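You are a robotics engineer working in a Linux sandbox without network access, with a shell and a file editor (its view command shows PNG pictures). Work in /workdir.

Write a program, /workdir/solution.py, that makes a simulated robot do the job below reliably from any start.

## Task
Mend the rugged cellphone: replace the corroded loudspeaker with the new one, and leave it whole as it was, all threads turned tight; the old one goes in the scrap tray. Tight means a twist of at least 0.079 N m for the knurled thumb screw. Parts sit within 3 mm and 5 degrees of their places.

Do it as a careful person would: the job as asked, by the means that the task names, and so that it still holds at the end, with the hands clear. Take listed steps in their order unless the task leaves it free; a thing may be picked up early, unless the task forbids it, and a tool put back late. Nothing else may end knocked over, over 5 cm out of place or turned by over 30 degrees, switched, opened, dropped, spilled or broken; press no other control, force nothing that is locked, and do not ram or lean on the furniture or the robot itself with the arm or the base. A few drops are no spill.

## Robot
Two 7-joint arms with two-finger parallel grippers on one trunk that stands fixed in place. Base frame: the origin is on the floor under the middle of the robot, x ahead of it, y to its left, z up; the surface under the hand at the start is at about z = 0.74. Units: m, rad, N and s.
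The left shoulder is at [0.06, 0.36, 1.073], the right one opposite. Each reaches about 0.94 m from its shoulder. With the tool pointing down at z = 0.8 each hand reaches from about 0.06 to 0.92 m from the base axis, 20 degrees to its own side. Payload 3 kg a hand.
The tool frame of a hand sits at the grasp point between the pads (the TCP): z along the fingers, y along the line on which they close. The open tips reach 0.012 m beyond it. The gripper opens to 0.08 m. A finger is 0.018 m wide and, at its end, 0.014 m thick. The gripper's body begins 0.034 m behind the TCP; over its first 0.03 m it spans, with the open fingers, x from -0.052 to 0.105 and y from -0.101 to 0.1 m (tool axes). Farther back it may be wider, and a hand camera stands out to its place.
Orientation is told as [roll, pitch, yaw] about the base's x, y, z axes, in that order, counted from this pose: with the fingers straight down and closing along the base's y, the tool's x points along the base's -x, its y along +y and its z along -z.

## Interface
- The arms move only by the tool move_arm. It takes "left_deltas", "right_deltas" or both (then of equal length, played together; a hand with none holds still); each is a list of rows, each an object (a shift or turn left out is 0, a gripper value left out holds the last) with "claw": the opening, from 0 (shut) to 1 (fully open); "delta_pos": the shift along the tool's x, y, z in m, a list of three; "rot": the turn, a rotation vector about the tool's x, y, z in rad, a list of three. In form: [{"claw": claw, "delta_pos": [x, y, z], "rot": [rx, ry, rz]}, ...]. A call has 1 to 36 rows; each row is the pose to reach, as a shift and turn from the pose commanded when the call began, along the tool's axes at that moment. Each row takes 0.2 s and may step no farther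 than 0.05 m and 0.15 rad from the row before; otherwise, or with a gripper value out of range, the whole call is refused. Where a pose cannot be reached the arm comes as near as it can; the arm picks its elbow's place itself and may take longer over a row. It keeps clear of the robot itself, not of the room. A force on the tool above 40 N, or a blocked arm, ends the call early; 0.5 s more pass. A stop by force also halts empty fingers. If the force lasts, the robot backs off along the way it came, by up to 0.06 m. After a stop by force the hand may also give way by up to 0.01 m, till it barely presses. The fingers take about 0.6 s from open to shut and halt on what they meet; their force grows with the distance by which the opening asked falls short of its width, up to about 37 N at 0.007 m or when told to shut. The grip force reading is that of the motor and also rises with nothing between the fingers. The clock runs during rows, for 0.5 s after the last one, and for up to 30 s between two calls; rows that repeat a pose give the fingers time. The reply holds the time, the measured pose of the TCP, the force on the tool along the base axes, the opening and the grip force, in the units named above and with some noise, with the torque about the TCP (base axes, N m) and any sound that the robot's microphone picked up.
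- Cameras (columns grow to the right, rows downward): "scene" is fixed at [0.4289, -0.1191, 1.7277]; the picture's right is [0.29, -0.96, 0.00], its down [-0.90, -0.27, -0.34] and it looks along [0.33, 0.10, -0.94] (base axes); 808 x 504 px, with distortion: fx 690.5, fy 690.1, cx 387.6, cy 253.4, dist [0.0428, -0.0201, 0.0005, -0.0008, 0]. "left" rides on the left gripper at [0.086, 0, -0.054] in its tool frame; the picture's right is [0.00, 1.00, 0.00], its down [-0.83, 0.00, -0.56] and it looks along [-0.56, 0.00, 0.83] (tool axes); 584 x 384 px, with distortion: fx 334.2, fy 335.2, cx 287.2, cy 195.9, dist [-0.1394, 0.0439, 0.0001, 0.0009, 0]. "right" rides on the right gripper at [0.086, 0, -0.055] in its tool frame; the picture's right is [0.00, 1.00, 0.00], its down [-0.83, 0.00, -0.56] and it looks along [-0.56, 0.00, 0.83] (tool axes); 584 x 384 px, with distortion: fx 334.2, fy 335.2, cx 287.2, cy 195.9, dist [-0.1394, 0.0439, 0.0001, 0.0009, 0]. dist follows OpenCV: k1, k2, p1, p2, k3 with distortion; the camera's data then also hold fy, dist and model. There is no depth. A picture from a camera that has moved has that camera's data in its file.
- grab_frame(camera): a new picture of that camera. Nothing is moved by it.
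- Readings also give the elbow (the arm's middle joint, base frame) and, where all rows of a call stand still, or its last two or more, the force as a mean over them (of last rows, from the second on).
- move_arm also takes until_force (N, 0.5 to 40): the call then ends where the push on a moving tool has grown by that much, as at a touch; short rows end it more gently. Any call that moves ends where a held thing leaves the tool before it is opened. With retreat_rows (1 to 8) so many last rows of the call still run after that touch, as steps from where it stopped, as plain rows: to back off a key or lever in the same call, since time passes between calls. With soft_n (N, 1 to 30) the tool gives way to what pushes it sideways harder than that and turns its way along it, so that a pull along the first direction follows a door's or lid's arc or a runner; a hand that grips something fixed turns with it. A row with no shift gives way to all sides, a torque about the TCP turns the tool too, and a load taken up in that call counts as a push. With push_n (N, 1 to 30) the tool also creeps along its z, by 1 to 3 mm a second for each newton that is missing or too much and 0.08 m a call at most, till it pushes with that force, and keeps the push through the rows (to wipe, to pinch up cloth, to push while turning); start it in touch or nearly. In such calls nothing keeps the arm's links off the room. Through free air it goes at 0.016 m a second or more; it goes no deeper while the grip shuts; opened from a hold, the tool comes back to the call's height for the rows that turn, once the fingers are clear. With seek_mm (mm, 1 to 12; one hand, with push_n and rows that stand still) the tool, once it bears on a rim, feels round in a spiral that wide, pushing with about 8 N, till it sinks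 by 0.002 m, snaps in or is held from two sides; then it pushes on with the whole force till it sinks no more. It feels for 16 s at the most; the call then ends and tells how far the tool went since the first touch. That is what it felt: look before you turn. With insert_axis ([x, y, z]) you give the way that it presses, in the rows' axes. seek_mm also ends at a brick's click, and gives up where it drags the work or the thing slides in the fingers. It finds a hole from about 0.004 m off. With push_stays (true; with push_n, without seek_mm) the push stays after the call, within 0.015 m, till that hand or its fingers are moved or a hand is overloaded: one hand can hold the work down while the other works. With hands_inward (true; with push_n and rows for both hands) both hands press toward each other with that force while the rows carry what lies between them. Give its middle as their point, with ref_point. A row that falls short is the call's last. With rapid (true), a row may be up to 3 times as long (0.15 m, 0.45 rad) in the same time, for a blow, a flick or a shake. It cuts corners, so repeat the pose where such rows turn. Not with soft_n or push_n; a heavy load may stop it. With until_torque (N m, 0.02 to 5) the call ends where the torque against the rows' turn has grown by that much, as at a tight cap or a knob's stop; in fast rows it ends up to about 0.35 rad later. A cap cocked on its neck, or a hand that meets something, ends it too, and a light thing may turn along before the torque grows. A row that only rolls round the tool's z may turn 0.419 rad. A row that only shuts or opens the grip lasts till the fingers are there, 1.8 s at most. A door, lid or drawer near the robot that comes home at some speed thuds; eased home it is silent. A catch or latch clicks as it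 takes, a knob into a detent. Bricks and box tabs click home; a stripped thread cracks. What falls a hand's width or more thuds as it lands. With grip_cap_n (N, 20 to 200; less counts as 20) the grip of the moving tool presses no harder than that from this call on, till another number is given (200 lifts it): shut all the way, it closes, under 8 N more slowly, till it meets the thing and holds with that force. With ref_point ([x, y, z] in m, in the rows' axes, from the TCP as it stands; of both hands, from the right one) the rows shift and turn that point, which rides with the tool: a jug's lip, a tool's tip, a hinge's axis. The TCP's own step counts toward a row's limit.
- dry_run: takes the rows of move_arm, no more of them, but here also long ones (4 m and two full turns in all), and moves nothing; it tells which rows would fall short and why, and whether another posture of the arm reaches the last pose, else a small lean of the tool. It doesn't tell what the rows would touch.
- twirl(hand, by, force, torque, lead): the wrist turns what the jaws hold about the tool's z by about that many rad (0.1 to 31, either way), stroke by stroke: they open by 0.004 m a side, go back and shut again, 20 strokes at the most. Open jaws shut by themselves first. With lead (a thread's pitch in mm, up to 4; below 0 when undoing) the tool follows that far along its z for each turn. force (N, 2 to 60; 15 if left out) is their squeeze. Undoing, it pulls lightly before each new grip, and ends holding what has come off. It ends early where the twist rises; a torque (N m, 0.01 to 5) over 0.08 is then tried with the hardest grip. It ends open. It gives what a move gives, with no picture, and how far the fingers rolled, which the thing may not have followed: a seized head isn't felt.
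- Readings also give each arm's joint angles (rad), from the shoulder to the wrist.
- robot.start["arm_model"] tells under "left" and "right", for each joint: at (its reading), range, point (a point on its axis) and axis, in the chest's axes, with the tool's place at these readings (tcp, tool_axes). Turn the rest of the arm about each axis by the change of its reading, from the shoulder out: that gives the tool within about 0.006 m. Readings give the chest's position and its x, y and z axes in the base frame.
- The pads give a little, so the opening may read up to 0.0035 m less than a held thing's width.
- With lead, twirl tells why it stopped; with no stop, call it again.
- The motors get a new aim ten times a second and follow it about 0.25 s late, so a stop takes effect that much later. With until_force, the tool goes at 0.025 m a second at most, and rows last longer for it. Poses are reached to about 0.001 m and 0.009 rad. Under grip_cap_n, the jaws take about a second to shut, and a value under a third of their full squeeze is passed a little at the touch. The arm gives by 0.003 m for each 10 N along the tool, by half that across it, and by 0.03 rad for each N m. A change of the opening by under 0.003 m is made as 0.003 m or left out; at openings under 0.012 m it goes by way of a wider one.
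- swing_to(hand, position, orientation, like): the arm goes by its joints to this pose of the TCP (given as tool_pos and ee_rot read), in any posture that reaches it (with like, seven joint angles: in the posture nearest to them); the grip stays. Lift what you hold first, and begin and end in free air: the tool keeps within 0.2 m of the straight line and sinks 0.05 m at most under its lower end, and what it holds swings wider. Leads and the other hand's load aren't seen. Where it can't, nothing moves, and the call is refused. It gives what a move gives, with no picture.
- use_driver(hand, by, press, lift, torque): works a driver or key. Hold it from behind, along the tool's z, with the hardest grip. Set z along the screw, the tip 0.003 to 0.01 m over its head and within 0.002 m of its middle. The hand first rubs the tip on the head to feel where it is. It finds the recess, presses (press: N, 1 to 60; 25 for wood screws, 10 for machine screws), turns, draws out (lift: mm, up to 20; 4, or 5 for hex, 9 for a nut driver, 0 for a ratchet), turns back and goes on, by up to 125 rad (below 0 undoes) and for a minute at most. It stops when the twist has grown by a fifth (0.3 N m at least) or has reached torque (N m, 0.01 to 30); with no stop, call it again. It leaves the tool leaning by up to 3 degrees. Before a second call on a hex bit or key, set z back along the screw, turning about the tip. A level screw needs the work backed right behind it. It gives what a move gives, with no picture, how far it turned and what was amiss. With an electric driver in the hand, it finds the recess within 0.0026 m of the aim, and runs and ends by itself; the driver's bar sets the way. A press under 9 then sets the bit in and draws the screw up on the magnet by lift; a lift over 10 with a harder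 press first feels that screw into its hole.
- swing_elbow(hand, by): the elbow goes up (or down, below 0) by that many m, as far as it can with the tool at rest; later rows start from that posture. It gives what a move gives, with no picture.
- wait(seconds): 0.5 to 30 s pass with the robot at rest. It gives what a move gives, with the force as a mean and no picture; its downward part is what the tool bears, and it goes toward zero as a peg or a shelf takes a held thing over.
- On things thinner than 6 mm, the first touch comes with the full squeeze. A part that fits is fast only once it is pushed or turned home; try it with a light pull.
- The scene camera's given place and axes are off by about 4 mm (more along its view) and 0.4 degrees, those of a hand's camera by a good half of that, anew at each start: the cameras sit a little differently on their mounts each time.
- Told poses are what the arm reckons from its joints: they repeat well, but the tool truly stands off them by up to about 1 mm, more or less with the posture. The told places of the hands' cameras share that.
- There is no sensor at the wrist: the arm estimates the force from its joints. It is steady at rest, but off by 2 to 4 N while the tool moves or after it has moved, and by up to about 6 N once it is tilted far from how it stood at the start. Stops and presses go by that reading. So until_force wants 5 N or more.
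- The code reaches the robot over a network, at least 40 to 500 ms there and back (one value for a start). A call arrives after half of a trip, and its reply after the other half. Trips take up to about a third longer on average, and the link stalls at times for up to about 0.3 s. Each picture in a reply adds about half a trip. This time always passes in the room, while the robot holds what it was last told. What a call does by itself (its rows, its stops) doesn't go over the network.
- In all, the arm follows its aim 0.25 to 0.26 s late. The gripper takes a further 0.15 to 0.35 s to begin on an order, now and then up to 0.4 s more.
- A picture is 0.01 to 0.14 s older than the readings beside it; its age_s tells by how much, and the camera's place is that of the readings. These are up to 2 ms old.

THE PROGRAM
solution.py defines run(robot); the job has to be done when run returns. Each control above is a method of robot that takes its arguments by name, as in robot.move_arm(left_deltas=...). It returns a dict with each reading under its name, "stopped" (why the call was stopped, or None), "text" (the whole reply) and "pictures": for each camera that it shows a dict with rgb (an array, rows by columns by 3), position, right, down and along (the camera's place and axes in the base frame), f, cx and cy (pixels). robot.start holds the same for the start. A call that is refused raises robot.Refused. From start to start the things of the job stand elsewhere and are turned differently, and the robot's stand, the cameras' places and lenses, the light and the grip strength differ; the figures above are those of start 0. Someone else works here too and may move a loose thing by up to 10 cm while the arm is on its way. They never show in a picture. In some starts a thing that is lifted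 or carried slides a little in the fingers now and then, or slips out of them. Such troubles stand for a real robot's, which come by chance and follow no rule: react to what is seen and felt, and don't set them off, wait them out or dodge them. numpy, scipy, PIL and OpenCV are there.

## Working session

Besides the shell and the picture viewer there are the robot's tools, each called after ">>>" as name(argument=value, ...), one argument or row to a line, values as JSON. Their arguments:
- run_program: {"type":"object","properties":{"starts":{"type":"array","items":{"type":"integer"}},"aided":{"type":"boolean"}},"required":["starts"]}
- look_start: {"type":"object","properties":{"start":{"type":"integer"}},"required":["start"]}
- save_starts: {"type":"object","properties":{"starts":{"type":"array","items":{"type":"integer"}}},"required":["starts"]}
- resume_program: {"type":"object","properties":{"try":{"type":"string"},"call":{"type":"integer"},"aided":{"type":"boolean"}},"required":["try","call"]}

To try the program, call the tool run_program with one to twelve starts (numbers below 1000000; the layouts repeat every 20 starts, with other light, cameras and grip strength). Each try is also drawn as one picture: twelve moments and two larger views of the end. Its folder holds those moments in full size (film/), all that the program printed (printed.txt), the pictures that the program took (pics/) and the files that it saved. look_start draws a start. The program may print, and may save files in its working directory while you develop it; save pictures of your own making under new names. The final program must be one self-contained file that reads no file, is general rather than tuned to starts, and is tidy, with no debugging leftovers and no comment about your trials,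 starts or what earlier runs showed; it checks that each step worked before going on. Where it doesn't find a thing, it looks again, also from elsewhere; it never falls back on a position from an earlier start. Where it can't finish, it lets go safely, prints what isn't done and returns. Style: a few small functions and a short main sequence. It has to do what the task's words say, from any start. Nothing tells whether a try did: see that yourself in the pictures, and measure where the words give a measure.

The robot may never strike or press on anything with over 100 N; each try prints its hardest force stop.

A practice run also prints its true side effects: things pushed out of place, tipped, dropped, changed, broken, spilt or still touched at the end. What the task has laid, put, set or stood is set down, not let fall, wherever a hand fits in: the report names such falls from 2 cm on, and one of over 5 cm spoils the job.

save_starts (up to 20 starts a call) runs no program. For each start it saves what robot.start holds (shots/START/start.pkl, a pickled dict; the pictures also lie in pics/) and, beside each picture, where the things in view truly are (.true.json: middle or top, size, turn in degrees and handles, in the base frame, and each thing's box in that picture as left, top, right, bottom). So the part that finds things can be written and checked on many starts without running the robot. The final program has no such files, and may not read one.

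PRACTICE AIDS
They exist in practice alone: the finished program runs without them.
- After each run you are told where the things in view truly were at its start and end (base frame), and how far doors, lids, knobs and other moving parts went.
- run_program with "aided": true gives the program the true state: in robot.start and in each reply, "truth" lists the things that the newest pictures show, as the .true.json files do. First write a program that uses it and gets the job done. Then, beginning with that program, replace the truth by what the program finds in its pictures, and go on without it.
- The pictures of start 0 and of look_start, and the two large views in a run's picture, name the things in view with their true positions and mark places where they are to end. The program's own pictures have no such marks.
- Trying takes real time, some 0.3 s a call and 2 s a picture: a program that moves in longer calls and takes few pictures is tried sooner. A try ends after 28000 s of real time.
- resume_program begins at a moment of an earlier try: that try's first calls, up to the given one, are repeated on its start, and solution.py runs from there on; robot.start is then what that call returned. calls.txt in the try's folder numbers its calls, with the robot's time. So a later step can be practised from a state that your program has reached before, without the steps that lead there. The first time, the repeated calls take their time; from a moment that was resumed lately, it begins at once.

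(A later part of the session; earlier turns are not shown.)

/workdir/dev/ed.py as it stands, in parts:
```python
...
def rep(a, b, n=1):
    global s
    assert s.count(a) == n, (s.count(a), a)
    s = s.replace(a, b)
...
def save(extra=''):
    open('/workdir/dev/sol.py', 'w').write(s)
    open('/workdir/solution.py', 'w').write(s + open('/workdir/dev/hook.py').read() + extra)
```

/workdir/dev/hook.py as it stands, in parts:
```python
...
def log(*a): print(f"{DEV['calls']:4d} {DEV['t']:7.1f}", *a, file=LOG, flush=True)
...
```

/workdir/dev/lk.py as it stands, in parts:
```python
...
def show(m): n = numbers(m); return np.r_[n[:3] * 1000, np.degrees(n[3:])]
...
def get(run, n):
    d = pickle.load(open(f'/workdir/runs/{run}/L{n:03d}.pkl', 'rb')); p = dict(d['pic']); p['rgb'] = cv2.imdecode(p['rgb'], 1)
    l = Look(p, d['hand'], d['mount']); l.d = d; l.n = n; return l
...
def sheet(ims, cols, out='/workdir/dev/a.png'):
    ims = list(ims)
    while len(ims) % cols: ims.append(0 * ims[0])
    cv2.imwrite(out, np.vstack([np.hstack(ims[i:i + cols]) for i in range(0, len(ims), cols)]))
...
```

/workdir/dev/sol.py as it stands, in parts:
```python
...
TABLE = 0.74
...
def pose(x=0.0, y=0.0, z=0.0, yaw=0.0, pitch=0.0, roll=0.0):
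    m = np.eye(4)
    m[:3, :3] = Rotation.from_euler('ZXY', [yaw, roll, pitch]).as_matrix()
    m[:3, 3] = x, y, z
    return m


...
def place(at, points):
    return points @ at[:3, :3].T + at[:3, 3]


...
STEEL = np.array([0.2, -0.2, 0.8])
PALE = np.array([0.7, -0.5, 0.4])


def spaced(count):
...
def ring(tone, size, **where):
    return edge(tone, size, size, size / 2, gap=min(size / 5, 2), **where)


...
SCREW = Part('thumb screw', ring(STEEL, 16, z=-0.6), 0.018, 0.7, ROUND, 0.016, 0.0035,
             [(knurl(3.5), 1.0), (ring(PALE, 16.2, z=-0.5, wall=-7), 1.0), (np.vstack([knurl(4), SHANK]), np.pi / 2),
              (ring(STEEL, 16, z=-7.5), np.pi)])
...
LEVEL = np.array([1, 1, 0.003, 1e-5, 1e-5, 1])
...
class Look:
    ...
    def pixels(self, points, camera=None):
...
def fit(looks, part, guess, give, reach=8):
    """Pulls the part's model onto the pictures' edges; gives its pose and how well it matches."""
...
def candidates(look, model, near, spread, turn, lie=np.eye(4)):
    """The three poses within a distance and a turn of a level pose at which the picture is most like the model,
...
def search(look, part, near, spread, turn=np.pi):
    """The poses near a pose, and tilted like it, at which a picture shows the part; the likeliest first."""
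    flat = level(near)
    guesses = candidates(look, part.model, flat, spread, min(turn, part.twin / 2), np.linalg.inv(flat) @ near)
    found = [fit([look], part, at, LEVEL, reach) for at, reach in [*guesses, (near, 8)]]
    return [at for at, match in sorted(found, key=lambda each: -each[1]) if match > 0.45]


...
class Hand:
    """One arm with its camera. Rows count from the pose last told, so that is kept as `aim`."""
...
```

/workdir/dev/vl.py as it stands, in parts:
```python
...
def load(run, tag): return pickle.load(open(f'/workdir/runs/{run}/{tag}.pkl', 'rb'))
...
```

```bash
cd /workdir/dev; cat hook.py; cat ed.py; cat res.py; cat sm.py; cat f.sh; cat lk.py; cat t12.py
```

```text
# ======================================================================== development hook
import pickle, time, json, os, traceback
np.set_printoptions(suppress=True, linewidth=250, precision=1, floatmode='fixed')
LOG = open('log.txt', 'w')
DEV = dict(calls=0, looks=0, truth=None, t=0, bench=None)
def log(*a): print(f"{DEV['calls']:4d} {DEV['t']:7.1f}", *a, file=LOG, flush=True)
def show(m): n = numbers(m); return np.r_[n[:3] * 1000, np.degrees(n[3:])]
def small(s): return np.r_[s[:3] * 1000, np.degrees(s[3:])]
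KEYS = {'rear shell': 'shell', 'battery': 'battery', 'inner frame': 'frame', 'new loudspeaker': 'new loud', 'corroded loudspeaker': 'corroded',
        'open phone': 'rugged', 'speaker pocket': 'rugged', 'screw stand': 'screw stand', 'scrap tray': 'scrap tray', 'spare part rest': 'part rest'}
def true_of(part, near):
    T = [t for t in DEV['truth'] or [] if KEYS.get(part.name, 'thumb') in t['name'] and 'centre' in t]
    if not T: return None
    t = min(T, key=lambda t: np.linalg.norm(np.array(t['centre'][:2]) - near[:2, 3]))
    return [round(v * 1000) for v in t['centre']] + [t['yaw'], t['tilt']]
START = None; TRUTHS = []
class Spy:
    def __init__(s, robot): s.robot, s.start, s.Refused = robot, {**(pickle.loads(__import__('base64').b64decode(START)) if START else {}), **{k: v for k, v in robot.start.items() if not (START and k == 'pictures')}}, robot.Refused
    def __getattr__(s, name):
        def call(**kw):
            r = getattr(s.robot, name)(**kw); DEV['calls'] += 1
            if r.get('truth'): DEV['truth'] = r['truth']['things'] if isinstance(r['truth'], dict) else r['truth']
            if r.get('truth'): TRUTHS.append((DEV['calls'], r.get('time_s'), DEV['truth']))
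            if name == 'grab_frame': return r
            DEV['t'] = r['time_s']
            h = kw.get('hand') or ('left' if 'right_deltas' not in kw else 'right')
            rows = kw.get(h + '_deltas', [])
            extra = [l[:150] for l in r['text'].split('\n') if not l.startswith(('left_', 'right_', 'chest', 'time_s', 'left joints', 'right joints')) and 'by as much as was asked' not in l and not (l.startswith('stops so far') and not r['stopped'])]
            log('   ', name[:5], h[0], len(rows), {k: v for k, v in kw.items() if 'deltas' not in k and k != 'hand'} or '', np.r_[np.array(r[h + '_tool_pos']) * 1000, np.degrees(r[h + '_ee_rot'][::-1])],
                'F', np.array(r[h + '_force']), 'Tz', r[h + '_torque'][2], 'w', r[h + '_width'], 'g', r[h + '_grasp_force'], 'STOP' if r['stopped'] else '', extra or '')
            return r
        return call
_look = Hand.look
def look_(self, view):
    l = _look(self, view); DEV['looks'] += 1; l.n = DEV['looks']
    p = dict(l.lens); p['rgb'] = cv2.imencode('.png', p['rgb'])[1]
    pickle.dump(dict(pic=p, hand=l.hand, mount=self.mount, truth=DEV['truth'], side=self.side, load=self.load and self.load.name), open(f'L{l.n:03d}.pkl', 'wb'))
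    return l
Hand.look = look_
_fit = fit
def fit(looks, part, guess, give, reach=8):
    at, match = _fit(looks, part, guess, give, reach)
    if len(looks) == 2 or give is HELD and match > 0.5 or give is SIDEWAYS:
        kind = 'HELD' if give is HELD or give is SIDEWAYS else 'FLAT' if give is FLAT else 'LOOSE'
        log('  fit', kind, part.name, [l.n for l in looks], show(at), round(float(match), 2), 'step', small(offset(guess, at)), 'true', true_of(part, at))
        DEV.setdefault('fits', []).append(dict(kind=kind, part=part.name, looks=[l.n for l in looks], at=at, match=match, guess=guess))
        pickle.dump(DEV['fits'], open('fits.pkl', 'wb'))
    return at, match
_calibrate = calibrate
def calibrate(hand, shell):
    m = hand.mount; _calibrate(hand, shell); log('calibrated', hand.side, small(offset(m, hand.mount)))
_put = put
def put(hand, grip, goal, slack):
    part = hand.load; log('put', part.name, 'grip', show(grip), 'goal', show(goal)); r = _put(hand, grip, goal, slack)
    log('put done', r, 'dz', round((hand.at @ grip)[2, 3] * 1000 - goal[2, 3] * 1000, 1), 'true', true_of(part, goal)); return r
_insert = insert
def insert(hand, look, grip, goal, depth):
    c = DEV['calls']; log('insert grip', show(grip), 'goal', show(goal)); r = _insert(hand, look, grip, goal, depth)
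    log('put done', r, 'dz', round((hand.at @ grip)[2, 3] * 1000 - goal[2, 3] * 1000, 1), 'taps', round((DEV['calls'] - c) / 4), 'true', true_of(SCREW, goal)); return r
_stroke = stroke
def stroke(hand):
    r = _stroke(hand); log('twist', round(r, 2), true_of(SCREW, hand.at)); return r
_sight = Bench.sight
def sight(self, part, near):
    _sight(self, part, near); log('sighted', part.name, show(self.seen[part.name]), 'true', true_of(part, self.seen[part.name]))
Bench.sight = sight
_anyhow = anyhow
def anyhow(looks, part, near, spread):
    r = _anyhow(looks, part, near, spread); log('anyhow', part.name, [l.n for l in looks], [show(a) for a in r[:2]], 'true', true_of(part, near)); return r
_grasp = grasp
def grasp(hand, part, grip):
    r = _grasp(hand, part, grip); log('grasp', 'ok' if r else 'NOGRIP', part.name, show(grip), 'true', true_of(part, grip)); return r
_drag = drag
def drag(hand, part, at, spot):
    log('drag', show(at), show(spot)); return _drag(hand, part, at, spot)
_tumble = tumble
def tumble(hand, part, at, spot):
    r = _tumble(hand, part, at, spot); log('tumbled', part.name, show(at), '->', show(r)); return r
RESUME = None; LAST = None
_plan = plan
def plan(bench):
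    DEV['bench'] = bench; steps = list(enumerate(_plan(bench)))
    if RESUME:
        import base64; st = pickle.loads(base64.b64decode(RESUME))
        bench.seen = st['seen']; bench.phone = st['phone']; steps = steps[st['step']:]; DEV['calls'] = st['calls']
        for h, m, a in zip(bench.hands, st['mounts'], st['aims']):
            h.mount, h.aim = m, a
            if h.side == st['working']: bench.hand = h
    def wrapped(k, text, f, args):
        def go():
            log('=== step', k, text); DEV['step'] = k
            pickle.dump(dict(step=k, calls=DEV['calls'], seen=bench.seen, mounts=[h.mount for h in bench.hands], aims=[h.aim for h in bench.hands], working=bench.hand.side, phone=bench.phone), open(f"state{k}.pkl", 'wb'))
            f(*args)
        return text, go
    return [wrapped(k, s[0], s[1], s[2:]) for k, s in steps if LAST is None or k <= LAST]
_run = run
def run(robot):
    t0 = time.process_time(); rng = np.random.default_rng(int(abs(robot.start['left_tool_pos'][0] * 1e4 + robot.start['pictures']['scene']['f'] * 1e3)) if 'scene' in robot.start.get('pictures', {}) else 1)
    for k in RANDOM: DROPS[k] = rng.uniform(0.1, 0.9)
    try: _run(Spy(robot))
    except Exception:
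        log(traceback.format_exc()); print(traceback.format_exc()[-600:])
    pickle.dump(TRUTHS, open('truths.pkl', 'wb'))
    log('end; cpu', time.process_time() - t0); print('calls', DEV['calls'], 'looks', DEV['looks'], 't', DEV['t'])

# fault injection: DROPS[step] = share of the first long carry at which the jaws open
DROPS = {}; RANDOM = []
_play = Hand.play
def play(self, path, opening=None, **options):
    if self.load and DEV.get('step') in DROPS and apart(self.aim, path[-1]) > 0.06 and not options:
        share = DROPS.pop(DEV['step']); k = int(len(path) * share); path = path[:k + 4]
        steps = [offset(self.aim @ FLIP, at @ FLIP).tolist() for at in path]
        rows = [dict(delta_pos=s[:3], rot=s[3:]) for s in steps]; rows[min(k, len(rows) - 1)]['claw'] = min(1, (self.load.width + 0.012) / 0.08)
        self.read(self.robot.move_arm(**{self.side + '_deltas': rows})); self.aim = path[-1]
        part, self.load = self.load, None; self.play([self.aim] * 5); DEV['dropped'] = part
        log('DROPPED', part.name, 'hand', show(self.at), 'true', true_of(part, self.at))
        raise Slipped
    return _play(self, path, opening, **options)
Hand.play = play
s = open('/workdir/dev/sol.py').read()
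def rep(a, b, n=1):
    global s
    assert s.count(a) == n, (s.count(a), a)
    s = s.replace(a, b)
def between(a, b, new):
    global s
    i = s.index(a); j = s.index(b, i) if b else len(s)
    s = s[:i] + new + s[j:]
def save(extra=''):
    open('/workdir/dev/sol.py', 'w').write(s)
    open('/workdir/solution.py', 'w').write(s + open('/workdir/dev/hook.py').read() + extra)
"""res.py RUN STEP [LAST] [extra.py]: make solution.py for resume_program"""
import sys, pickle, base64
run, k = sys.argv[1], sys.argv[2]
raw = open(f'/workdir/runs/{run}/state{k}.pkl', 'rb').read(); st = pickle.loads(raw)
s0 = pickle.load(open('/workdir/shots/0/start.pkl', 'rb'))
start = dict(arm_model=s0['arm_model'], pictures={h: {k: v for k, v in s0['pictures'][h].items() if k != 'rgb'} for h in ('left', 'right')})
out = open('/workdir/dev/sol.py').read() + open('/workdir/dev/hook.py').read()
out += f"\nRESUME = {base64.b64encode(raw)!r}\nSTART = {base64.b64encode(pickle.dumps(start))!r}\n"
for a in sys.argv[3:]: out += open(a).read() if a.endswith('.py') else f'LAST = {a}\n'
open('/workdir/solution.py', 'w').write(out); print('resume', run, 'call', st['calls'])
"""sm.py RUN...: one short summary per try"""
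import sys, re, glob
for pat in sys.argv[1:]:
  for d in sorted(glob.glob(f'/workdir/runs/{pat}*'), key=lambda s: (s.split('/')[-1][:3], int(s.split('start')[-1]))):
    L = open(d + '/log.txt').read().split('\n'); out = []; tw = []; grip = 0; low = {}
    for l in L:
        n = l.split()[0] if l.strip() else ''
        if '=== step' in l: step = l.split('step')[1].split()[0]; out.append(f'|{step}')
        m = re.search(r' g ([\d.]+)', l)
        if m: grip = max(grip, float(m.group(1)))
        if 'seek_mm' in l:
            m = re.search(r'first touch: \[([^\]]*)', l); out.append('seek' + (str([round(float(x) * 1000, 1) for x in m.group(1).split(',')]).replace(' ', '') if m else '?'))
        if 'put done' in l:
            m = re.search(r'put done (\w+) dz (\S+)', l); t = re.search(r'taps (\d+)', l); out.append(('ok' if m.group(1) == 'True' else f'FAIL@{n}:') + m.group(2) + (f'x{t.group(1)}' if t and t.group(1) != '1' else ''))
        if 'left the tool' in l: out.append(f'SLIP@{n}')
        if ' twist ' in l and 'twirl' not in l: out.append('t' + l.split('twist')[1].split()[0][-2:].replace('.', ''))
        m = re.search(r'fit (HELD|LOOSE) (.*?) \[[\d, ]*\] \[[^\]]*\] ([\d.]+) step \[([^\]]*)\]', l)
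        if m:
            st = [float(x) for x in m.group(4).split()]; q = float(m.group(3)); name = m.group(2)
            if m.group(1) == 'HELD' and q > 0.6 and (max(map(abs, st[:3])) > 1.2 or max(map(abs, st[3:])) > 1.5): out.append(f'HELD@{n}:{q}{st}'.replace(' ', ''))
            if m.group(1) == 'LOOSE' and q < 0.78: out.append(f'low@{n}:{name.split()[-1]}={q}')
        if 'DROPPED' in l: out.append(f'DROP@{n}')
        if ' anyhow ' in l: m = re.search(r'true \[\d+, -?\d+, (\d+), \S+ ([\d.]+)', l); out.append('any' + (f'(z{m.group(1)},t{float(m.group(2)):.0f})' if m else ''))
        if 'NOGRIP' in l: out.append(f'NOGRIP@{n}')
        if ' drag ' in l: out.append(f'drag@{n}')
        if ' tumbled ' in l: out.append(f'tumble@{n}')
        if 'Traceback' in l: out.append('CRASH')
        if 'thud' in l or 'crack' in l: out.append(f'SOUND@{n}')
    print(d.split('/')[-1], f'g{grip:.0f}', ' '.join(out)); 
    p = open(d + '/printed.txt').read().strip().split('\n')
    if len(p) > 1: print('    ', p[0][:130])
f () 
{ 
    awk -v a=$2 -v b=$3 '$1>=a && $1<=b' ../runs/$1/log.txt | grep -v "fit FLAT" | sed "s/'until_force'/uf/; s/thumb screw//; s/array//g; s/  */ /g; s/ Tz [^ ]*//" | cut -c1-${4:-190}
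}
import sys; sys.path.insert(0, '/workdir/dev')
import pickle, importlib, sol
from sol import *
np.set_printoptions(suppress=True, linewidth=250, precision=2, floatmode='fixed')
def show(m): n = numbers(m); return np.r_[n[:3] * 1000, np.degrees(n[3:])]
def small(s): return np.r_[s[:3] * 1000, np.degrees(s[3:])]
def get(run, n):
    d = pickle.load(open(f'/workdir/runs/{run}/L{n:03d}.pkl', 'rb')); p = dict(d['pic']); p['rgb'] = cv2.imdecode(p['rgb'], 1)
    l = Look(p, d['hand'], d['mount']); l.d = d; l.n = n; return l
def fits(run): return pickle.load(open(f'/workdir/runs/{run}/fits.pkl', 'rb'))
def draw(l, part=None, at=None, size=420, gamma=0.8):
    im = l.lens['rgb']
    if part is None: c = np.array([292, 192.]); half = 292
    else:
        uv = l.pixels(place(at, l.outline(part.model, at)[:, 0])); c = (uv.max(0) + uv.min(0)) / 2; half = max((uv.max(0) - uv.min(0)).max() * 0.6, 35)
    k = size / 2 / half
    out = cv2.warpAffine(((im / 255.) ** gamma * 255).astype(np.uint8), np.array([[k, 0, size / 2 - k * c[0]], [0, k, size / 2 - k * c[1]]]), (size, size), flags=cv2.INTER_CUBIC)[:, :, ::-1].copy()
    if part is not None:
        for p in (uv - c) * k + size / 2: cv2.circle(out, (int(p[0] * 8), int(p[1] * 8)), 10, (255, 0, 255), -1, cv2.LINE_AA, 3)
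        for p in (l.edges(part.model, at, 2)[1] - c) * k + size / 2: cv2.circle(out, (int(p[0] * 8), int(p[1] * 8)), 8, (0, 255, 0), -1, cv2.LINE_AA, 3)
    cv2.putText(out, str(l.n), (4, 14), 0, 0.5, (255, 0, 255), 1)
    return out
def sheet(ims, cols, out='/workdir/dev/a.png'):
    ims = list(ims)
    while len(ims) % cols: ims.append(0 * ims[0])
    cv2.imwrite(out, np.vstack([np.hstack(ims[i:i + cols]) for i in range(0, len(ims), cols)]))
def raw(run, ns, cols=4, scale=0.7, out='/workdir/dev/a.png'):
    ims = []
    for n in ns:
        i = cv2.resize(get(run, n).lens['rgb'][:, :, ::-1], None, fx=scale, fy=scale, interpolation=cv2.INTER_AREA).copy(); cv2.putText(i, str(n), (4, 14), 0, 0.5, (255, 0, 255), 1); ims.append(i)
    sheet(ims, cols, out)
if __name__ == '__main__': raw(sys.argv[1], [int(a) for a in sys.argv[2:]])
def old(run, tag, mount):
    d = pickle.load(open(f'/workdir/runs/{run}/{tag}.pkl', 'rb')); t = np.eye(4); t[:3, :3] = d['R']; t[:3, 3] = d['p']
    l = Look(d['pic'], t @ FLIP, mount); l.n = run[:3] + tag; l.d = d; return l
from lk import *
import glob, time
from multiprocessing import Pool
jobs = []
PARTS = {p.name: p for p in (SHELL, BATTERY, FRAME, NEW, OLD, SCREW)}
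for d in sorted(glob.glob('/workdir/runs/025_start*')):
    for k, x in enumerate(pickle.load(open(d + '/drops.pkl', 'rb'))):
        if x['true'] and any(a in x['part'] for a in sys.argv[1:]) and (x['true'][4] > 30 or 'all' in sys.argv): jobs.append((d.split('/')[-1], PARTS[x['part']], x['looks'][:3], x['true']))
if 'screw' in sys.argv:
    jobs += [('032_start60', SCREW, (32,33,34), (685,232,748,0,90)), ('032_start61', SCREW, (41,42,43), (801,180,746,0,57)), ('032_start61', SCREW, (45,46,47), (801,180,746,0,57)), ('032_start62', SCREW, (25,26,27), (601,170,748,0,90)), ('032_start62', SCREW, (29,30,31), (601,170,748,0,90)), ('032_start64', SCREW, (32,33,34), (591,240,748,0,90)), ('032_start65', SCREW, (46,47,48), (673,167,748,0,90)), ('032_start65', SCREW, (53,54,55), (673,167,748,0,90))]
if 'screw' in sys.argv:
    import re
    for d in sorted(glob.glob('/workdir/runs/033_start*')):
        done = set()
        for l in open(d + '/log.txt'):
            m = re.search(r'anyhow \w+ thumb screw (\[[\d, ]*\]).* true (\[.*\])', l)
            if m and eval(m.group(2))[4] > 30 and m.group(2) not in done and (eval(m.group(2))[4] < 70 or len(done) < 2): done.add(m.group(2)); jobs.append((d.split('/')[-1], SCREW, eval(m.group(1)), eval(m.group(2))))
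def one(job):
    cv2.setNumThreads(1)
    run, part, ns, tr = job; looks = [get(run, n) for n in ns]; t = time.time(); tr = np.array(tr)
    found = anyhow(looks, part, pose(tr[0] / 1000 - 0.03, tr[1] / 1000 - 0.02), 0.11)
    c = lambda a: place(a, np.array([0, 0, -part.height / 2])) * 1000 - tr[:3]
    m = lambda a: max(np.mean([l.match(s, a) for l in looks]) for s, p in shapes(part) if abs(p - tilt(a)) < 0.8 or p == 0 and part.width > SMALL)
    far = [a for a in found]
    ok = [i for i, a in enumerate(far) if np.linalg.norm(c(a)) < 6]; bad = [a for a in far if np.linalg.norm(c(a)) > 12]
    f = lambda a: f'{m(a):.2f} t{np.degrees(tilt(a)):3.0f} {np.round(c(a)).astype(int)}'
    return f"{run[:3]}_{run[-2:]} {ns[0]} {part.name[:3]} true t{tr[4]:3.0f} z{tr[2]:.0f} | " + (f'#{ok[0]} ' + f(far[ok[0]]) if ok else '-') + ' | other ' + (f(bad[0]) if bad else '-') + f' {time.time() - t:.0f}s'
if __name__ == '__main__':
    for r in Pool(2).imap(one, jobs): print(r, flush=True)
```

```bash
cd /workdir/dev; python - <<'E'
from ed import *
save("\n_tw = Hand.twirl\ndef tw(self, *a, **k):\n    r = _tw(self, *a, **k); log('keys', [(k, r[k]) for k in r if not k.startswith(('left', 'right', 'chest', 'text', 'pictures', 'truth'))]); return r\nHand.twirl = tw\n")
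E
grep -h "twirl" ../runs/033_start66/log.txt | head -3 | cut -c1-600
```

```text
  56   165.9     twirl l 0 {'by': -31, 'force': 20, 'lead': -0.8} [608.1 165.0 797.4 120.6   0.6  -0.1] F [0.5 0.2 0.4] Tz 0.03 w 0.0248 g 0.2  ['fingers rolled: -14.661', 'strokes: 6']
  58   239.3     twirl l 0 {'by': -31, 'force': 20, 'lead': -0.8} [608.0 164.7 796.7 115.3   0.1  -0.1] F [-1.1  0.7  0.5] Tz 0.03 w 0.0248 g 0.0  ['fingers rolled: -15.708', 'strokes: 6']
  60   284.4     twirl l 0 {'by': -31, 'force': 20, 'lead': -0.8} [608.1 165.3 801.0 112.3   0.3   0.1] F [-0.8  1.7 -1.8] Tz 0.17 w 0.015 g 17.5 STOP ['fingers rolled: -9.425', 'strokes: 4', 'stopped: it has come off its thread and is still held']
```

>>> run_program(
  starts=[79],
  aided=true,
)

```text
start 79: the program ran to its end; ended at 1526 s after 488 calls; force stops 0; side effects: none; picture: runs/034_start79/film.png
truly, at the start (base frame, m): new loudspeaker middle [0.683, -0.061, 0.755], turned -84.0 degrees; yellow rear shell middle [0.608, 0.06, 0.771], turned -90.0 degrees; knurled thumb screw middle [0.608, 0.115, 0.782], turned -90.0 degrees; knurled thumb screw middle [0.608, 0.005, 0.782], turned -90.0 degrees; scrap tray top [0.567, -0.123, 0.744], turned 167.0 degrees; scrap tray middle [0.567, -0.123, 0.751], turned 167.0 degrees; spare part rest middle [0.683, -0.061, 0.746], turned -84.0 degrees; screw stand middle [0.688, 0.26, 0.746], turned -90.0 degrees; rugged cellphone middle [0.608, 0.06, 0.766], turned -90.0 degrees; leaflet middle [0.931, 0.01, 0.873], turned -95.0 degrees
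truly, at the end (base frame, m): yellow rear shell middle [0.608, 0.06, 0.771], turned -90.0 degrees; knurled thumb screw middle [0.608, 0.115, 0.782], turned -123.0 degrees; knurled thumb screw middle [0.608, 0.005, 0.782], turned -138.0 degrees; corroded loudspeaker middle [0.567, -0.124, 0.747], turned -103.0 degrees; scrap tray top [0.567, -0.123, 0.744], turned 167.0 degrees; screw stand middle [0.688, 0.26, 0.746], turned -90.0 degrees; scrap tray middle [0.567, -0.123, 0.751], turned 167.0 degrees; clamp rest middle [0.603, 0.72, 0.746], turned -90.0 degrees; module board middle [0.603, -0.725, 0.746], turned -90.0 degrees; rugged cellphone middle [0.608, 0.06, 0.766], turned -90.0 degrees
calls 488 looks 110 t 1525.8
```

```bash
cd /workdir/dev; python sm.py 034; grep -E "twirl|keys" ../runs/034_start79/log.txt | cut -c1-260
```

```text
034_start79 g42 |0 |1 ok1.9 |2 HELD@103:1.0[1.4,0.1,-0.0,0.0,-0.0,0.0] ok1.7 |3 HELD@126:0.91[0.3,0.2,3.9,-0.1,-0.3,0.3] ok-0.1 |4 HELD@149:1.0[0.9,0.2,3.1,-0.1,-0.3,-0.0] ok-0.9 |5 ok-0.3 |6 low@183:tray=0.77 ok-0.1 low@201:loudspeaker=0.53 |7 ok0.1 |8 ok-0.4 |9 HELD@267:1.0[0.9,0.2,3.0,-0.2,-0.0,-0.1] ok-0.8 |10 HELD@291:0.91[0.4,0.2,3.6,-0.1,-0.1,-0.1] ok-0.1 |11 ok-0.1 tat t05 t07 t08 t15 t08 t09 t11 t06 t13 t07 t13 t09 t08 t02 t11 t07 |12 ok-0.2 tat t07 t06 t05 t1 t06 t11 t1 t15 t06 t05 t04 t11 t1 t21 t17 t08
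  58   170.2     twirl l 0 {'by': -31, 'force': 20, 'lead': -0.8} [607.7 114.9 796.3 110.5   0.5   0.2] F [-1.1 -1.0  0.3] Tz -0.07 w 0.025 g 0.0  ['fingers rolled: -14.486', 'strokes: 6']
  58   170.2 keys [('stopped', None), ('time_s', 170.2), ('fingers rolled', -14.486), ('strokes', 6)]
  61   244.6     twirl l 0 {'by': -31, 'force': 20, 'lead': -0.8} [607.2 114.8 796.4 105.0  -0.2   0.1] F [-0.6  0.4  0.1] Tz 0.21 w 0.025 g 0.1  ['fingers rolled: -15.708', 'strokes: 6']
  61   244.6 keys [('stopped', None), ('time_s', 244.6), ('fingers rolled', -15.708), ('strokes', 6)]
  64   290.3     twirl l 0 {'by': -31, 'force': 20, 'lead': -0.8} [606.9 114.6 801.0 113.5   0.0  -0.1] F [-0.8 -1.4 -0.4] Tz 0.16 w 0.0151 g 18.1 STOP ['fingers rolled: -9.599', 'strokes: 4', 'stopped: it has come off its thread and is still held']
  64   290.3 keys [('stopped', 'it has come off its thread and is still held'), ('time_s', 290.3), ('fingers rolled', -9.599), ('strokes', 4)]
  92   404.2     twirl l 0 {'by': -31, 'force': 20, 'lead': -0.8} [607.8   4.5 799.0  91.0  -0.4  -0.1] F [-1.4  0.0  0.6] Tz -0.03 w 0.025 g 0.1  ['fingers rolled: -14.137', 'strokes: 6']
  92   404.2 keys [('stopped', None), ('time_s', 404.2), ('fingers rolled', -14.137), ('strokes', 6)]
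  95   482.3     twirl l 0 {'by': -31, 'force': 20, 'lead': -0.8} [607.4   4.9 797.3  91.1   0.2   0.1] F [-0.8  0.5 -0.2] Tz 0.03 w 0.025 g 0.1  ['fingers rolled: -15.708', 'strokes: 6']
  95   482.3 keys [('stopped', None), ('time_s', 482.3), ('fingers rolled', -15.708), ('strokes', 6)]
  98   529.6     twirl l 0 {'by': -31, 'force': 20, 'lead': -0.8} [608.0   5.2 801.3  91.3   0.2   0.0] F [-1.2  0.5  0.3] Tz -0.02 w 0.0149 g 17.3 STOP ['fingers rolled: -9.425', 'strokes: 4', 'stopped: it has come off its thread and is still held']
  98   529.6 keys [('stopped', 'it has come off its thread and is still held'), ('time_s', 529.6), ('fingers rolled', -9.425), ('strokes', 4)]
 332  1035.5     twirl l 0 {'by': 31, 'force': 15, 'lead': 0.8, 'torque': 0.1} [607.1 114.4 795.9 108.4   0.3  -0.4] F [-1.0 -0.1  0.4] Tz 0.03 w 0.0252 g 0.1  ['fingers rolled: 20.071', 'strokes: 7']
 332  1035.5 keys [('stopped', None), ('time_s', 1035.5), ('fingers rolled', 20.071), ('strokes', 7)]
 335  1102.2     twirl l 0 {'by': 31, 'force': 15, 'lead': 0.8, 'torque': 0.1} [607.4 114.6 795.4 107.7  -0.5   0.4] F [-0.6 -0.8  0.2] Tz 0.08 w 0.0252 g 0.1  ['fingers rolled: 15.708', 'strokes: 6']
 335  1102.2 keys [('stopped', None), ('time_s', 1102.2), ('fingers rolled', 15.708), ('strokes', 6)]
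 338  1129.9     twirl l 0 {'by': 31, 'force': 15, 'lead': 0.8, 'torque': 0.1} [ 606.9  113.8  797.2 -146.1    0.0    0.0] F [ 0.6  0.3 -0.4] Tz 0.14 w 0.0247 g 0.1 STOP ['fingers rolled: 1.728', 'strokes: 3', 'stopped: the twist at the wrist rose to the torqu
 338  1129.9 keys [('stopped', 'the twist at the wrist rose to the torque asked for'), ('time_s', 1129.9), ('fingers rolled', 1.728), ('strokes', 3)]
 426  1345.2     twirl l 0 {'by': 31, 'force': 15, 'lead': 0.8, 'torque': 0.1} [607.1   5.4 797.4 108.8  -0.1  -0.7] F [ 0.4 -0.2 -0.3] Tz -0.04 w 0.0252 g 0.0  ['fingers rolled: 20.071', 'strokes: 7']
 426  1345.2 keys [('stopped', None), ('time_s', 1345.2), ('fingers rolled', 20.071), ('strokes', 7)]
 429  1410.7     twirl l 0 {'by': 31, 'force': 15, 'lead': 0.8, 'torque': 0.1} [607.2   4.1 795.9 108.5  -0.1   0.0] F [-1.6 -0.7  0.0] Tz -0.02 w 0.0252 g 0.0  ['fingers rolled: 15.708', 'strokes: 6']
 429  1410.7 keys [('stopped', None), ('time_s', 1410.7), ('fingers rolled', 15.708), ('strokes', 6)]
 432  1437.8     twirl l 0 {'by': 31, 'force': 15, 'lead': 0.8, 'torque': 0.1} [ 606.9    4.6  797.4 -141.2   -0.5    0.1] F [-1.0 -0.9 -0.9] Tz 0.01 w 0.0247 g 0.1 STOP ['fingers rolled: 2.129', 'strokes: 3', 'stopped: the twist at the wrist rose to the torqu
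 432  1437.8 keys [('stopped', 'the twist at the wrist rose to the torque asked for'), ('time_s', 1437.8), ('fingers rolled', 2.129), ('strokes', 3)]
```

```bash
cd /workdir/dev; python - <<'E'
from lk import *
ims=[]
for run,ns,tr in [('033_start61',(59,60,61),None),('033_start64',(37,38,39),None),('033_start65',(64,65,66),None),('032_start61',(45,46,47),(801,180,746))]:
    if tr is None:
        import re
        for l in open(f'/workdir/runs/{run}/log.txt'):
            if 'anyhow' in l and f'[{ns[0]}, ' in l: tr=eval(re.search(r'true (\[.*\])',l).group(1)); print(l[:250])
    for n in ns:
        l=get(run,n); c=l.pixels(np.array(tr[:3])/1000); half=32; size=260;k=size/2/half
        out = cv2.warpAffine(l.lens['rgb'], np.array([[k, 0, size / 2 - k * c[0]], [0, k, size / 2 - k * c[1]]]), (size, size), flags=cv2.INTER_CUBIC)[:, :, ::-1].copy()
        ims.append(out)
sheet(ims,6)
E
```

```text
 197   776.0 anyhow lower thumb screw [59, 60, 61] [array([725.0, 327.9, 748.4,   1.7,  44.9,   2.1]), array([610.9, 306.6, 748.0, -89.2,  70.5,   1.8])] true [611, 314, 746, -178.0, 58]

 116   411.2 anyhow upper thumb screw [37, 38, 39] [array([ 547.6,  329.5,  758.6, -113.7,   14.1,    8.6]), array([672.4, 280.8, 749.8,  -1.4,  46.3,  -2.3])] true [555, 340, 746, -68.0, 58]

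 260   877.1 anyhow lower thumb screw [64, 65, 66] [array([723.0, 239.0, 748.6,   3.5,  43.8,   0.6]), array([698.2, 144.1, 746.4,  56.5,  84.3,   5.5])] true [609, 262, 746, 0.0, 58]
```

View /workdir/dev/a.png

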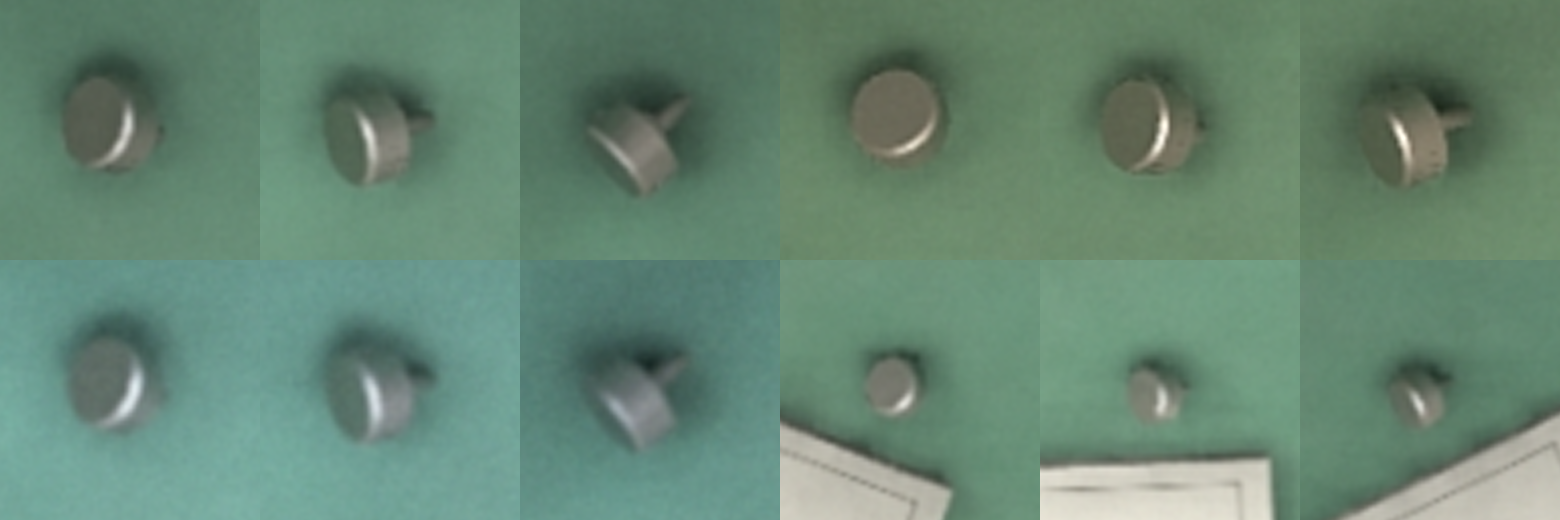

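```bash
cd /workdir/dev; cat > t15.py <<'E'
from lk import *
import glob, re, time
from multiprocessing import Pool
jobs = [('032_start61', (41,42,43), (801,180,746,0,57)), ('032_start61', (45,46,47), (801,180,746,0,57))]
for d in sorted(glob.glob('/workdir/runs/025_start*')):
    for k, x in enumerate(pickle.load(open(d + '/drops.pkl', 'rb'))):
        if x['true'] and 'screw' in x['part'] and 50 < x['true'][4] < 65: jobs.append((d.split('/')[-1], x['looks'][:3], x['true']))
for d in sorted(glob.glob('/workdir/runs/033_start*')):
    done = set()
    for l in open(d + '/log.txt'):
        m = re.search(r'anyhow \w+ thumb screw (\[[\d, ]*\]).* true (\[.*\])', l)
        if m and 50 < eval(m.group(2))[4] < 65 and m.group(2) not in done: done.add(m.group(2)); jobs.append((d.split('/')[-1], eval(m.group(1)), eval(m.group(2))))
V = {}
for name, tone in dict(a=(1,-1,0), b=(0.75,-1,0.25), c=(1,-0.8,0)).items():
    for size, z, wall in ((16.2,-0.3,-7),(15.8,-0.3,-7)):
        V[f'{name}{size}'] = ring(np.array(tone), size, z=z, wall=wall)
def one(job):
    cv2.setNumThreads(1)
    run, ns, tr = job; looks = [get(run, n) for n in ns]; tr = np.array(tr); out = f'{run[:3]}_{run[-2:]} {ns[0]} y{tr[3]:.0f}'
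    for name, model in V.items():
        shape = SCREW._replace(model=model); best = []
        for look in looks:
            for at, _ in candidates(look, model, pose(tr[0] / 1000 - 0.03, tr[1] / 1000 - 0.02, TABLE + 0.02), 0.11, np.pi, pose(pitch=1.0)):
                ray = look.camera[:3, 3] - at[:3, 3]
                at = max((pose(*ray / ray[2] * up) @ at for up in np.arange(-0.021, 0.04, 0.003)), key=lambda at: sum(each.match(shape, at) for each in looks))
                at, match = fit(looks, shape, at, LEVEL)
                best.append((match, at))
        c = lambda a: place(a, np.array([0, 0, -0.009])) * 1000 - tr[:3]
        ok = [b for b in best if np.linalg.norm(c(b[1])) < 7]; bad = [b[0] for b in best if np.linalg.norm(c(b[1])) > 12]
        if ok: m, a = max(ok, key=lambda b: b[0]); out += f' | {name} {m:.2f} {np.round(c(a)).astype(int)} {show(a)[3]:.0f} o{max(bad or [0]):.2f}'
        else: out += f' | {name} -'
    return re.sub(r' +', ' ', out)
if __name__ == '__main__':
    for r in Pool(2).imap(one, jobs): print(r, flush=True)
E
time OMP_NUM_THREADS=1 OPENBLAS_NUM_THREADS=1 python t15.py
```

```text
032_61 41 y0 | a16.2 0.76 [ 1 -1 0] -124 o0.00 | a15.8 0.76 [ 2 -1 0] -126 o0.00 | b16.2 0.71 [ 1 -1 0] -124 o0.00 | b15.8 0.72 [ 1 -1 0] -125 o0.24 | c16.2 0.69 [-1 -1 1] -86 o0.36 | c15.8 0.75 [-1 -1 1] -85 o0.00
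032_61 45 y0 | a16.2 0.75 [ 1 -1 -1] -122 o0.36 | a15.8 0.78 [ 3 -1 -2] -132 o0.38 | b16.2 0.75 [ 2 -1 -1] -127 o0.33 | b15.8 0.75 [ 2 -1 -1] -131 o0.38 | c16.2 0.69 [ 0 -1 -1] -78 o0.33 | c15.8 0.74 [ 0 -1 -1] -78 o0.33
025_65 23 y-131 | a16.2 0.43 [ 0 -5 0] 109 o0.65 | a15.8 0.40 [ 0 -5 1] 109 o0.62 | b16.2 0.33 [ 1 -5 0] 111 o0.31 | b15.8 0.32 [-3 -1 2] -51 o0.35 | c16.2 0.33 [-3 -1 2] -47 o0.67 | c15.8 0.39 [ 0 -3 1] 76 o0.67
033_60 34 y27 | a16.2 0.58 [0 0 0] -100 o0.00 | a15.8 0.61 [0 0 0] -101 o0.00 | b16.2 0.50 [0 0 0] -102 o0.00 | b15.8 0.50 [0 0 0] -95 o0.32 | c16.2 0.31 [-1 -2 -3] -56 o0.32 | c15.8 0.49 [ 0 0 -2] -93 o0.36
033_61 59 y-178 | a16.2 0.57 [ 0 0 -1] -89 o0.00 | a15.8 0.57 [ 0 0 -1] -90 o0.00 | b16.2 0.43 [ 1 0 -1] -96 o0.00 | b15.8 0.44 [ 0 0 -1] -92 o0.29 | c16.2 0.56 [ 1 0 -2] -92 o0.28 | c15.8 0.57 [ 0 0 -1] -92 o0.00
033_64 37 y-68 | a16.2 0.56 [ 3 -5 -2] 165 o0.00 | a15.8 0.68 [0 0 0] -119 o0.00 | b16.2 0.44 [ 1 -2 0] -153 o0.24 | b15.8 0.51 [ 0 0 -1] -120 o0.18 | c16.2 0.46 [-3 0 -1] -66 o0.00 | c15.8 0.47 [-3 -1 1] -67 o0.00
033_65 64 y0 | a16.2 0.54 [-1 0 0] -93 o0.00 | a15.8 0.56 [-1 0 0] -94 o0.15 | b16.2 0.33 [-1 0 0] -89 o0.38 | b15.8 0.36 [-1 0 0] -89 o0.12 | c16.2 0.46 [-1 1 0] -92 o0.32 | c15.8 0.50 [-1 1 0] -93 o0.22
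033_66 40 y11 | a16.2 0.61 [ 1 0 -1] -98 o0.00 | a15.8 0.61 [ 1 0 -1] -98 o0.00 | b16.2 0.49 [ 1 0 -1] -98 o0.00 | b15.8 0.49 [ 1 0 -1] -99 o0.00 | c16.2 0.54 [ 1 0 -1] -92 o0.19 | c15.8 0.60 [ 1 1 -1] -92 o0.22
033_66 67 y32 | a16.2 0.51 [0 0 0] -78 o0.04 | a15.8 0.53 [1 1 0] -79 o0.02 | b16.2 0.38 [0 0 0] -77 o0.25 | b15.8 0.39 [1 1 0] -79 o0.02 | c16.2 0.54 [0 0 0] -73 o0.00 | c15.8 0.56 [ 0 1 -1] -74 o0.04
033_66 101 y113 | a16.2 0.53 [ 0 1 -1] -86 o0.33 | a15.8 0.54 [0 1 0] -85 o0.29 | b16.2 0.35 [ 0 1 -1] -84 o0.26 | b15.8 0.36 [ 0 1 -1] -85 o0.00 | c16.2 0.50 [ 1 1 -2] -85 o0.00 | c15.8 0.56 [ 0 1 -1] -85 o0.00
real	0m49.749s
user	1m28.754s
sys	0m0.337s
```

```bash
cd /workdir/dev; sed -i "s/^for name, tone in dict.*/for name, tone in dict(a=(1.5,-1.5,0), b=(2,-2,0), c=(3,-3,0)).items():/; s/((16.2,-0.3,-7),(15.8,-0.3,-7))/((15.4,-0.3,-7),(15.8,-0.3,-7))/" t15.py; time OMP_NUM_THREADS=1 OPENBLAS_NUM_THREADS=1 python t15.py
```

```text
032_61 41 y0 | a15.4 0.82 [ 2 -1 -1] -133 o0.21 | a15.8 0.79 [ 1 -1 0] -126 o0.38 | b15.4 0.83 [ 2 -1 0] -132 o0.32 | b15.8 0.86 [ 2 -1 -1] -127 o0.39 | c15.4 0.86 [ 2 -1 0] -130 o0.35 | c15.8 0.89 [ 2 -1 -1] -125 o0.39
032_61 45 y0 | a15.4 0.88 [ 2 -1 -1] -132 o0.29 | a15.8 0.85 [ 2 -1 -1] -128 o0.38 | b15.4 0.85 [ 2 -1 -1] -132 o0.00 | b15.8 0.86 [ 2 -1 -1] -132 o0.38 | c15.4 0.85 [ 2 -1 -1] -132 o0.00 | c15.8 0.86 [ 2 -1 -1] -132 o0.44
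025_65 23 y-131 | a15.4 0.57 [ 2 2 -2] -96 o0.64 | a15.8 0.58 [ 5 -1 -2] -166 o0.62 | b15.4 0.61 [ 2 2 -2] -97 o0.62 | b15.8 0.62 [ 0 -5 1] 108 o0.62 | c15.4 0.61 [ 2 2 -2] -97 o0.64 | c15.8 0.69 [ 5 -1 -2] -166 o0.62
033_60 34 y27 | a15.4 0.79 [0 0 0] -104 o0.31 | a15.8 0.81 [ 0 0 -1] -102 o0.00 | b15.4 0.83 [ 1 0 -1] -105 o0.00 | b15.8 0.86 [0 0 0] -104 o0.00 | c15.4 0.93 [0 0 0] -105 o0.00 | c15.8 0.94 [0 0 0] -105 o0.00
033_61 59 y-178 | a15.4 0.79 [ 1 0 -1] -99 o0.00 | a15.8 0.86 [ 1 0 -1] -100 o0.00 | b15.4 0.90 [ 1 0 -1] -98 o0.00 | b15.8 0.92 [ 0 0 -1] -93 o0.00 | c15.4 0.93 [ 1 0 -1] -99 o0.51 | c15.8 0.94 [ 1 0 -1] -98 o0.00
033_64 37 y-68 | a15.4 0.83 [0 0 0] -120 o0.00 | a15.8 0.81 [0 0 0] -119 o0.00 | b15.4 0.86 [0 0 0] -120 o0.00 | b15.8 0.88 [0 0 0] -120 o0.00 | c15.4 0.90 [0 0 0] -120 o0.00 | c15.8 0.90 [0 0 0] -120 o0.00
033_65 64 y0 | a15.4 0.69 [-1 0 0] -94 o0.00 | a15.8 0.74 [0 1 0] -99 o0.00 | b15.4 0.78 [ 1 0 -1] -110 o0.00 | b15.8 0.72 [0 1 0] -105 o0.56 | c15.4 0.81 [ 1 0 -1] -113 o0.39 | c15.8 0.78 [0 1 0] -106 o0.29
033_66 40 y11 | a15.4 0.83 [1 0 0] -102 o0.00 | a15.8 0.81 [1 0 0] -100 o0.00 | b15.4 0.92 [1 0 0] -101 o0.00 | b15.8 0.89 [1 0 0] -100 o0.00 | c15.4 0.94 [1 0 0] -101 o0.00 | c15.8 0.94 [1 0 0] -97 o0.00
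033_66 67 y32 | a15.4 0.72 [1 1 0] -79 o0.36 | a15.8 0.74 [0 0 0] -77 o0.03 | b15.4 0.83 [1 1 0] -78 o0.46 | b15.8 0.82 [0 0 0] -76 o0.03 | c15.4 0.97 [1 1 0] -76 o0.56 | c15.8 0.89 [0 0 0] -76 o0.05
033_66 101 y113 | a15.4 0.69 [0 1 0] -87 o0.00 | a15.8 0.74 [ 0 1 -1] -83 o0.00 | b15.4 0.74 [0 1 0] -85 o0.00 | b15.8 0.76 [ 0 1 -1] -84 o0.00 | c15.4 0.79 [0 1 0] -83 o0.00 | c15.8 0.81 [ 0 1 -1] -84 o0.00
real	0m47.223s
user	1m27.592s
sys	0m0.160s
```

```bash
cd /workdir/dev; python - <<'E'
from ed import *
rep("PALE = np.array([0.7, -0.5, 0.4])\n", "PALE = np.array([0.7, -0.5, 0.4])\nGREY = np.array([3.0, -3.0, 0.0])\n")
rep("(ring(PALE, 16.2, z=-0.5, wall=-7), 1.0)", "(ring(GREY, 15.7, z=-0.3, wall=-7), 1.0)")
save()
E
time OMP_NUM_THREADS=1 OPENBLAS_NUM_THREADS=1 python t12.py screw
```

```text
025_60 31 thu true t 90 z748 | #3 0.89 t 90 [ 0 -1  0] | other 1.00 t180 [-32 -18   1] 10s
025_62 23 thu true t 93 z760 | #0 0.94 t 90 [-1  0 -1] | other 0.67 t 57 [ 15 -72  24] 10s
025_62 31 thu true t 93 z760 | #2 0.66 t 90 [-1  0 -2] | other 0.72 t  0 [  -1 -138   30] 9s
025_63 31 thu true t180 z790 | #3 0.96 t180 [ 1 -1  0] | other - 9s
025_64 31 thu true t 90 z748 | #1 0.96 t 90 [ 0 -1 -1] | other 0.81 t  0 [-32 -26   1] 9s
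025_65 23 thu true t 57 z746 | #0 0.79 t 57 [-1 -2  0] | other 0.64 t 57 [-52 -91  51] 9s
025_65 31 thu true t 90 z751 | #2 0.87 t 90 [0 0 0] | other 0.81 t 57 [-10 -94  -4] 10s
025_66 23 thu true t 90 z748 | #0 0.96 t 90 [ 0 -1  0] | other - 9s
025_66 31 thu true t 90 z748 | #2 0.92 t 90 [ 0 -1  0] | other 0.93 t 57 [ 84 -67  -6] 9s
025_67 23 thu true t180 z749 | #0 0.94 t180 [-1  0  1] | other - 9s
025_75 23 thu true t 43 z747 | #1 0.68 t180 [5 1 2] | other 0.56 t 57 [ 83 -36  -5] 10s
025_75 31 thu true t 43 z747 | #1 0.57 t180 [5 1 3] | other 0.89 t 57 [  68 -148   -5] 10s
025_77 31 thu true t 90 z751 | #7 0.71 t 90 [0 0 1] | other 0.86 t  0 [ -43 -102   -2] 8s
025_78 23 thu true t 90 z748 | #0 0.98 t 90 [ 1 -1 -1] | other 0.69 t 57 [  -5 -110   32] 8s
025_78 31 thu true t 90 z748 | #0 0.92 t 90 [ 1  0 -1] | other 0.86 t 90 [-119  -77   -2] 9s
032_60 32 thu true t 90 z748 | #0 0.97 t 90 [ 0  0 -1] | other - 9s
032_61 41 thu true t 57 z746 | #0 0.86 t 57 [ 2 -1 -1] | other - 9s
032_61 45 thu true t 57 z746 | #0 0.88 t 57 [ 2 -1 -1] | other 0.61 t 57 [ 32 -38  -1] 8s
032_62 25 thu true t 90 z748 | #0 0.91 t 90 [-1 -1 -1] | other - 8s
032_62 29 thu true t 90 z748 | #0 0.91 t 90 [-1 -1 -1] | other - 8s
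032_64 32 thu true t 90 z748 | #0 0.92 t 90 [ 1  0 -1] | other 0.64 t  0 [ 17 -95  25] 8s
032_65 46 thu true t 90 z748 | #0 0.90 t 90 [ 0 -1 -1] | other 0.61 t 90 [-57 -32  -3] 9s
032_65 53 thu true t 90 z748 | #0 0.82 t 90 [ 1 -1 -2] | other 0.58 t180 [-56 -33   6] 6s
033_60 25 thu true t 90 z748 | #0 0.93 t 90 [0 0 0] | other - 9s
033_60 34 thu true t 58 z746 | #0 0.94 t 57 [0 0 0] | other - 9s
033_61 41 thu true t180 z749 | #0 0.93 t180 [ 1  0 -1] | other - 8s
033_61 53 thu true t180 z749 | #0 1.00 t180 [ 1  0 -1] | other - 8s
033_61 59 thu true t 58 z746 | #0 0.94 t 57 [ 1  0 -1] | other 0.52 t 57 [  82 -126   -2] 9s
033_64 25 thu true t180 z749 | #0 0.93 t180 [ 0 -1 -1] | other - 9s
033_64 34 thu true t180 z749 | #0 1.00 t180 [ 0 -1  0] | other - 9s
033_64 37 thu true t 58 z746 | #0 0.90 t 57 [0 0 0] | other - 8s
033_65 49 thu true t180 z749 | #1 0.86 t180 [1 0 0] | other - 8s
033_65 58 thu true t180 z749 | #0 1.00 t180 [0 0 0] | other 0.56 t 57 [  85 -116   -3] 8s
033_65 64 thu true t 58 z746 | #0 0.78 t 57 [0 1 0] | other 0.54 t 57 [  82 -123    0] 9s
033_66 25 thu true t180 z749 | #0 0.93 t180 [0 0 1] | other - 9s
033_66 34 thu true t180 z749 | #0 1.00 t180 [ 1 -1  0] | other 0.53 t 90 [  30 -120   -4] 9s
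033_66 40 thu true t 58 z746 | #0 0.97 t 57 [1 0 0] | other - 9s
033_66 67 thu true t 58 z746 | #0 0.92 t 57 [0 0 0] | other - 9s
033_66 101 thu true t 58 z746 | #0 0.82 t 57 [ 0  1 -1] | other - 9s
real	2m53.993s
user	5m23.038s
sys	0m0.267s
```

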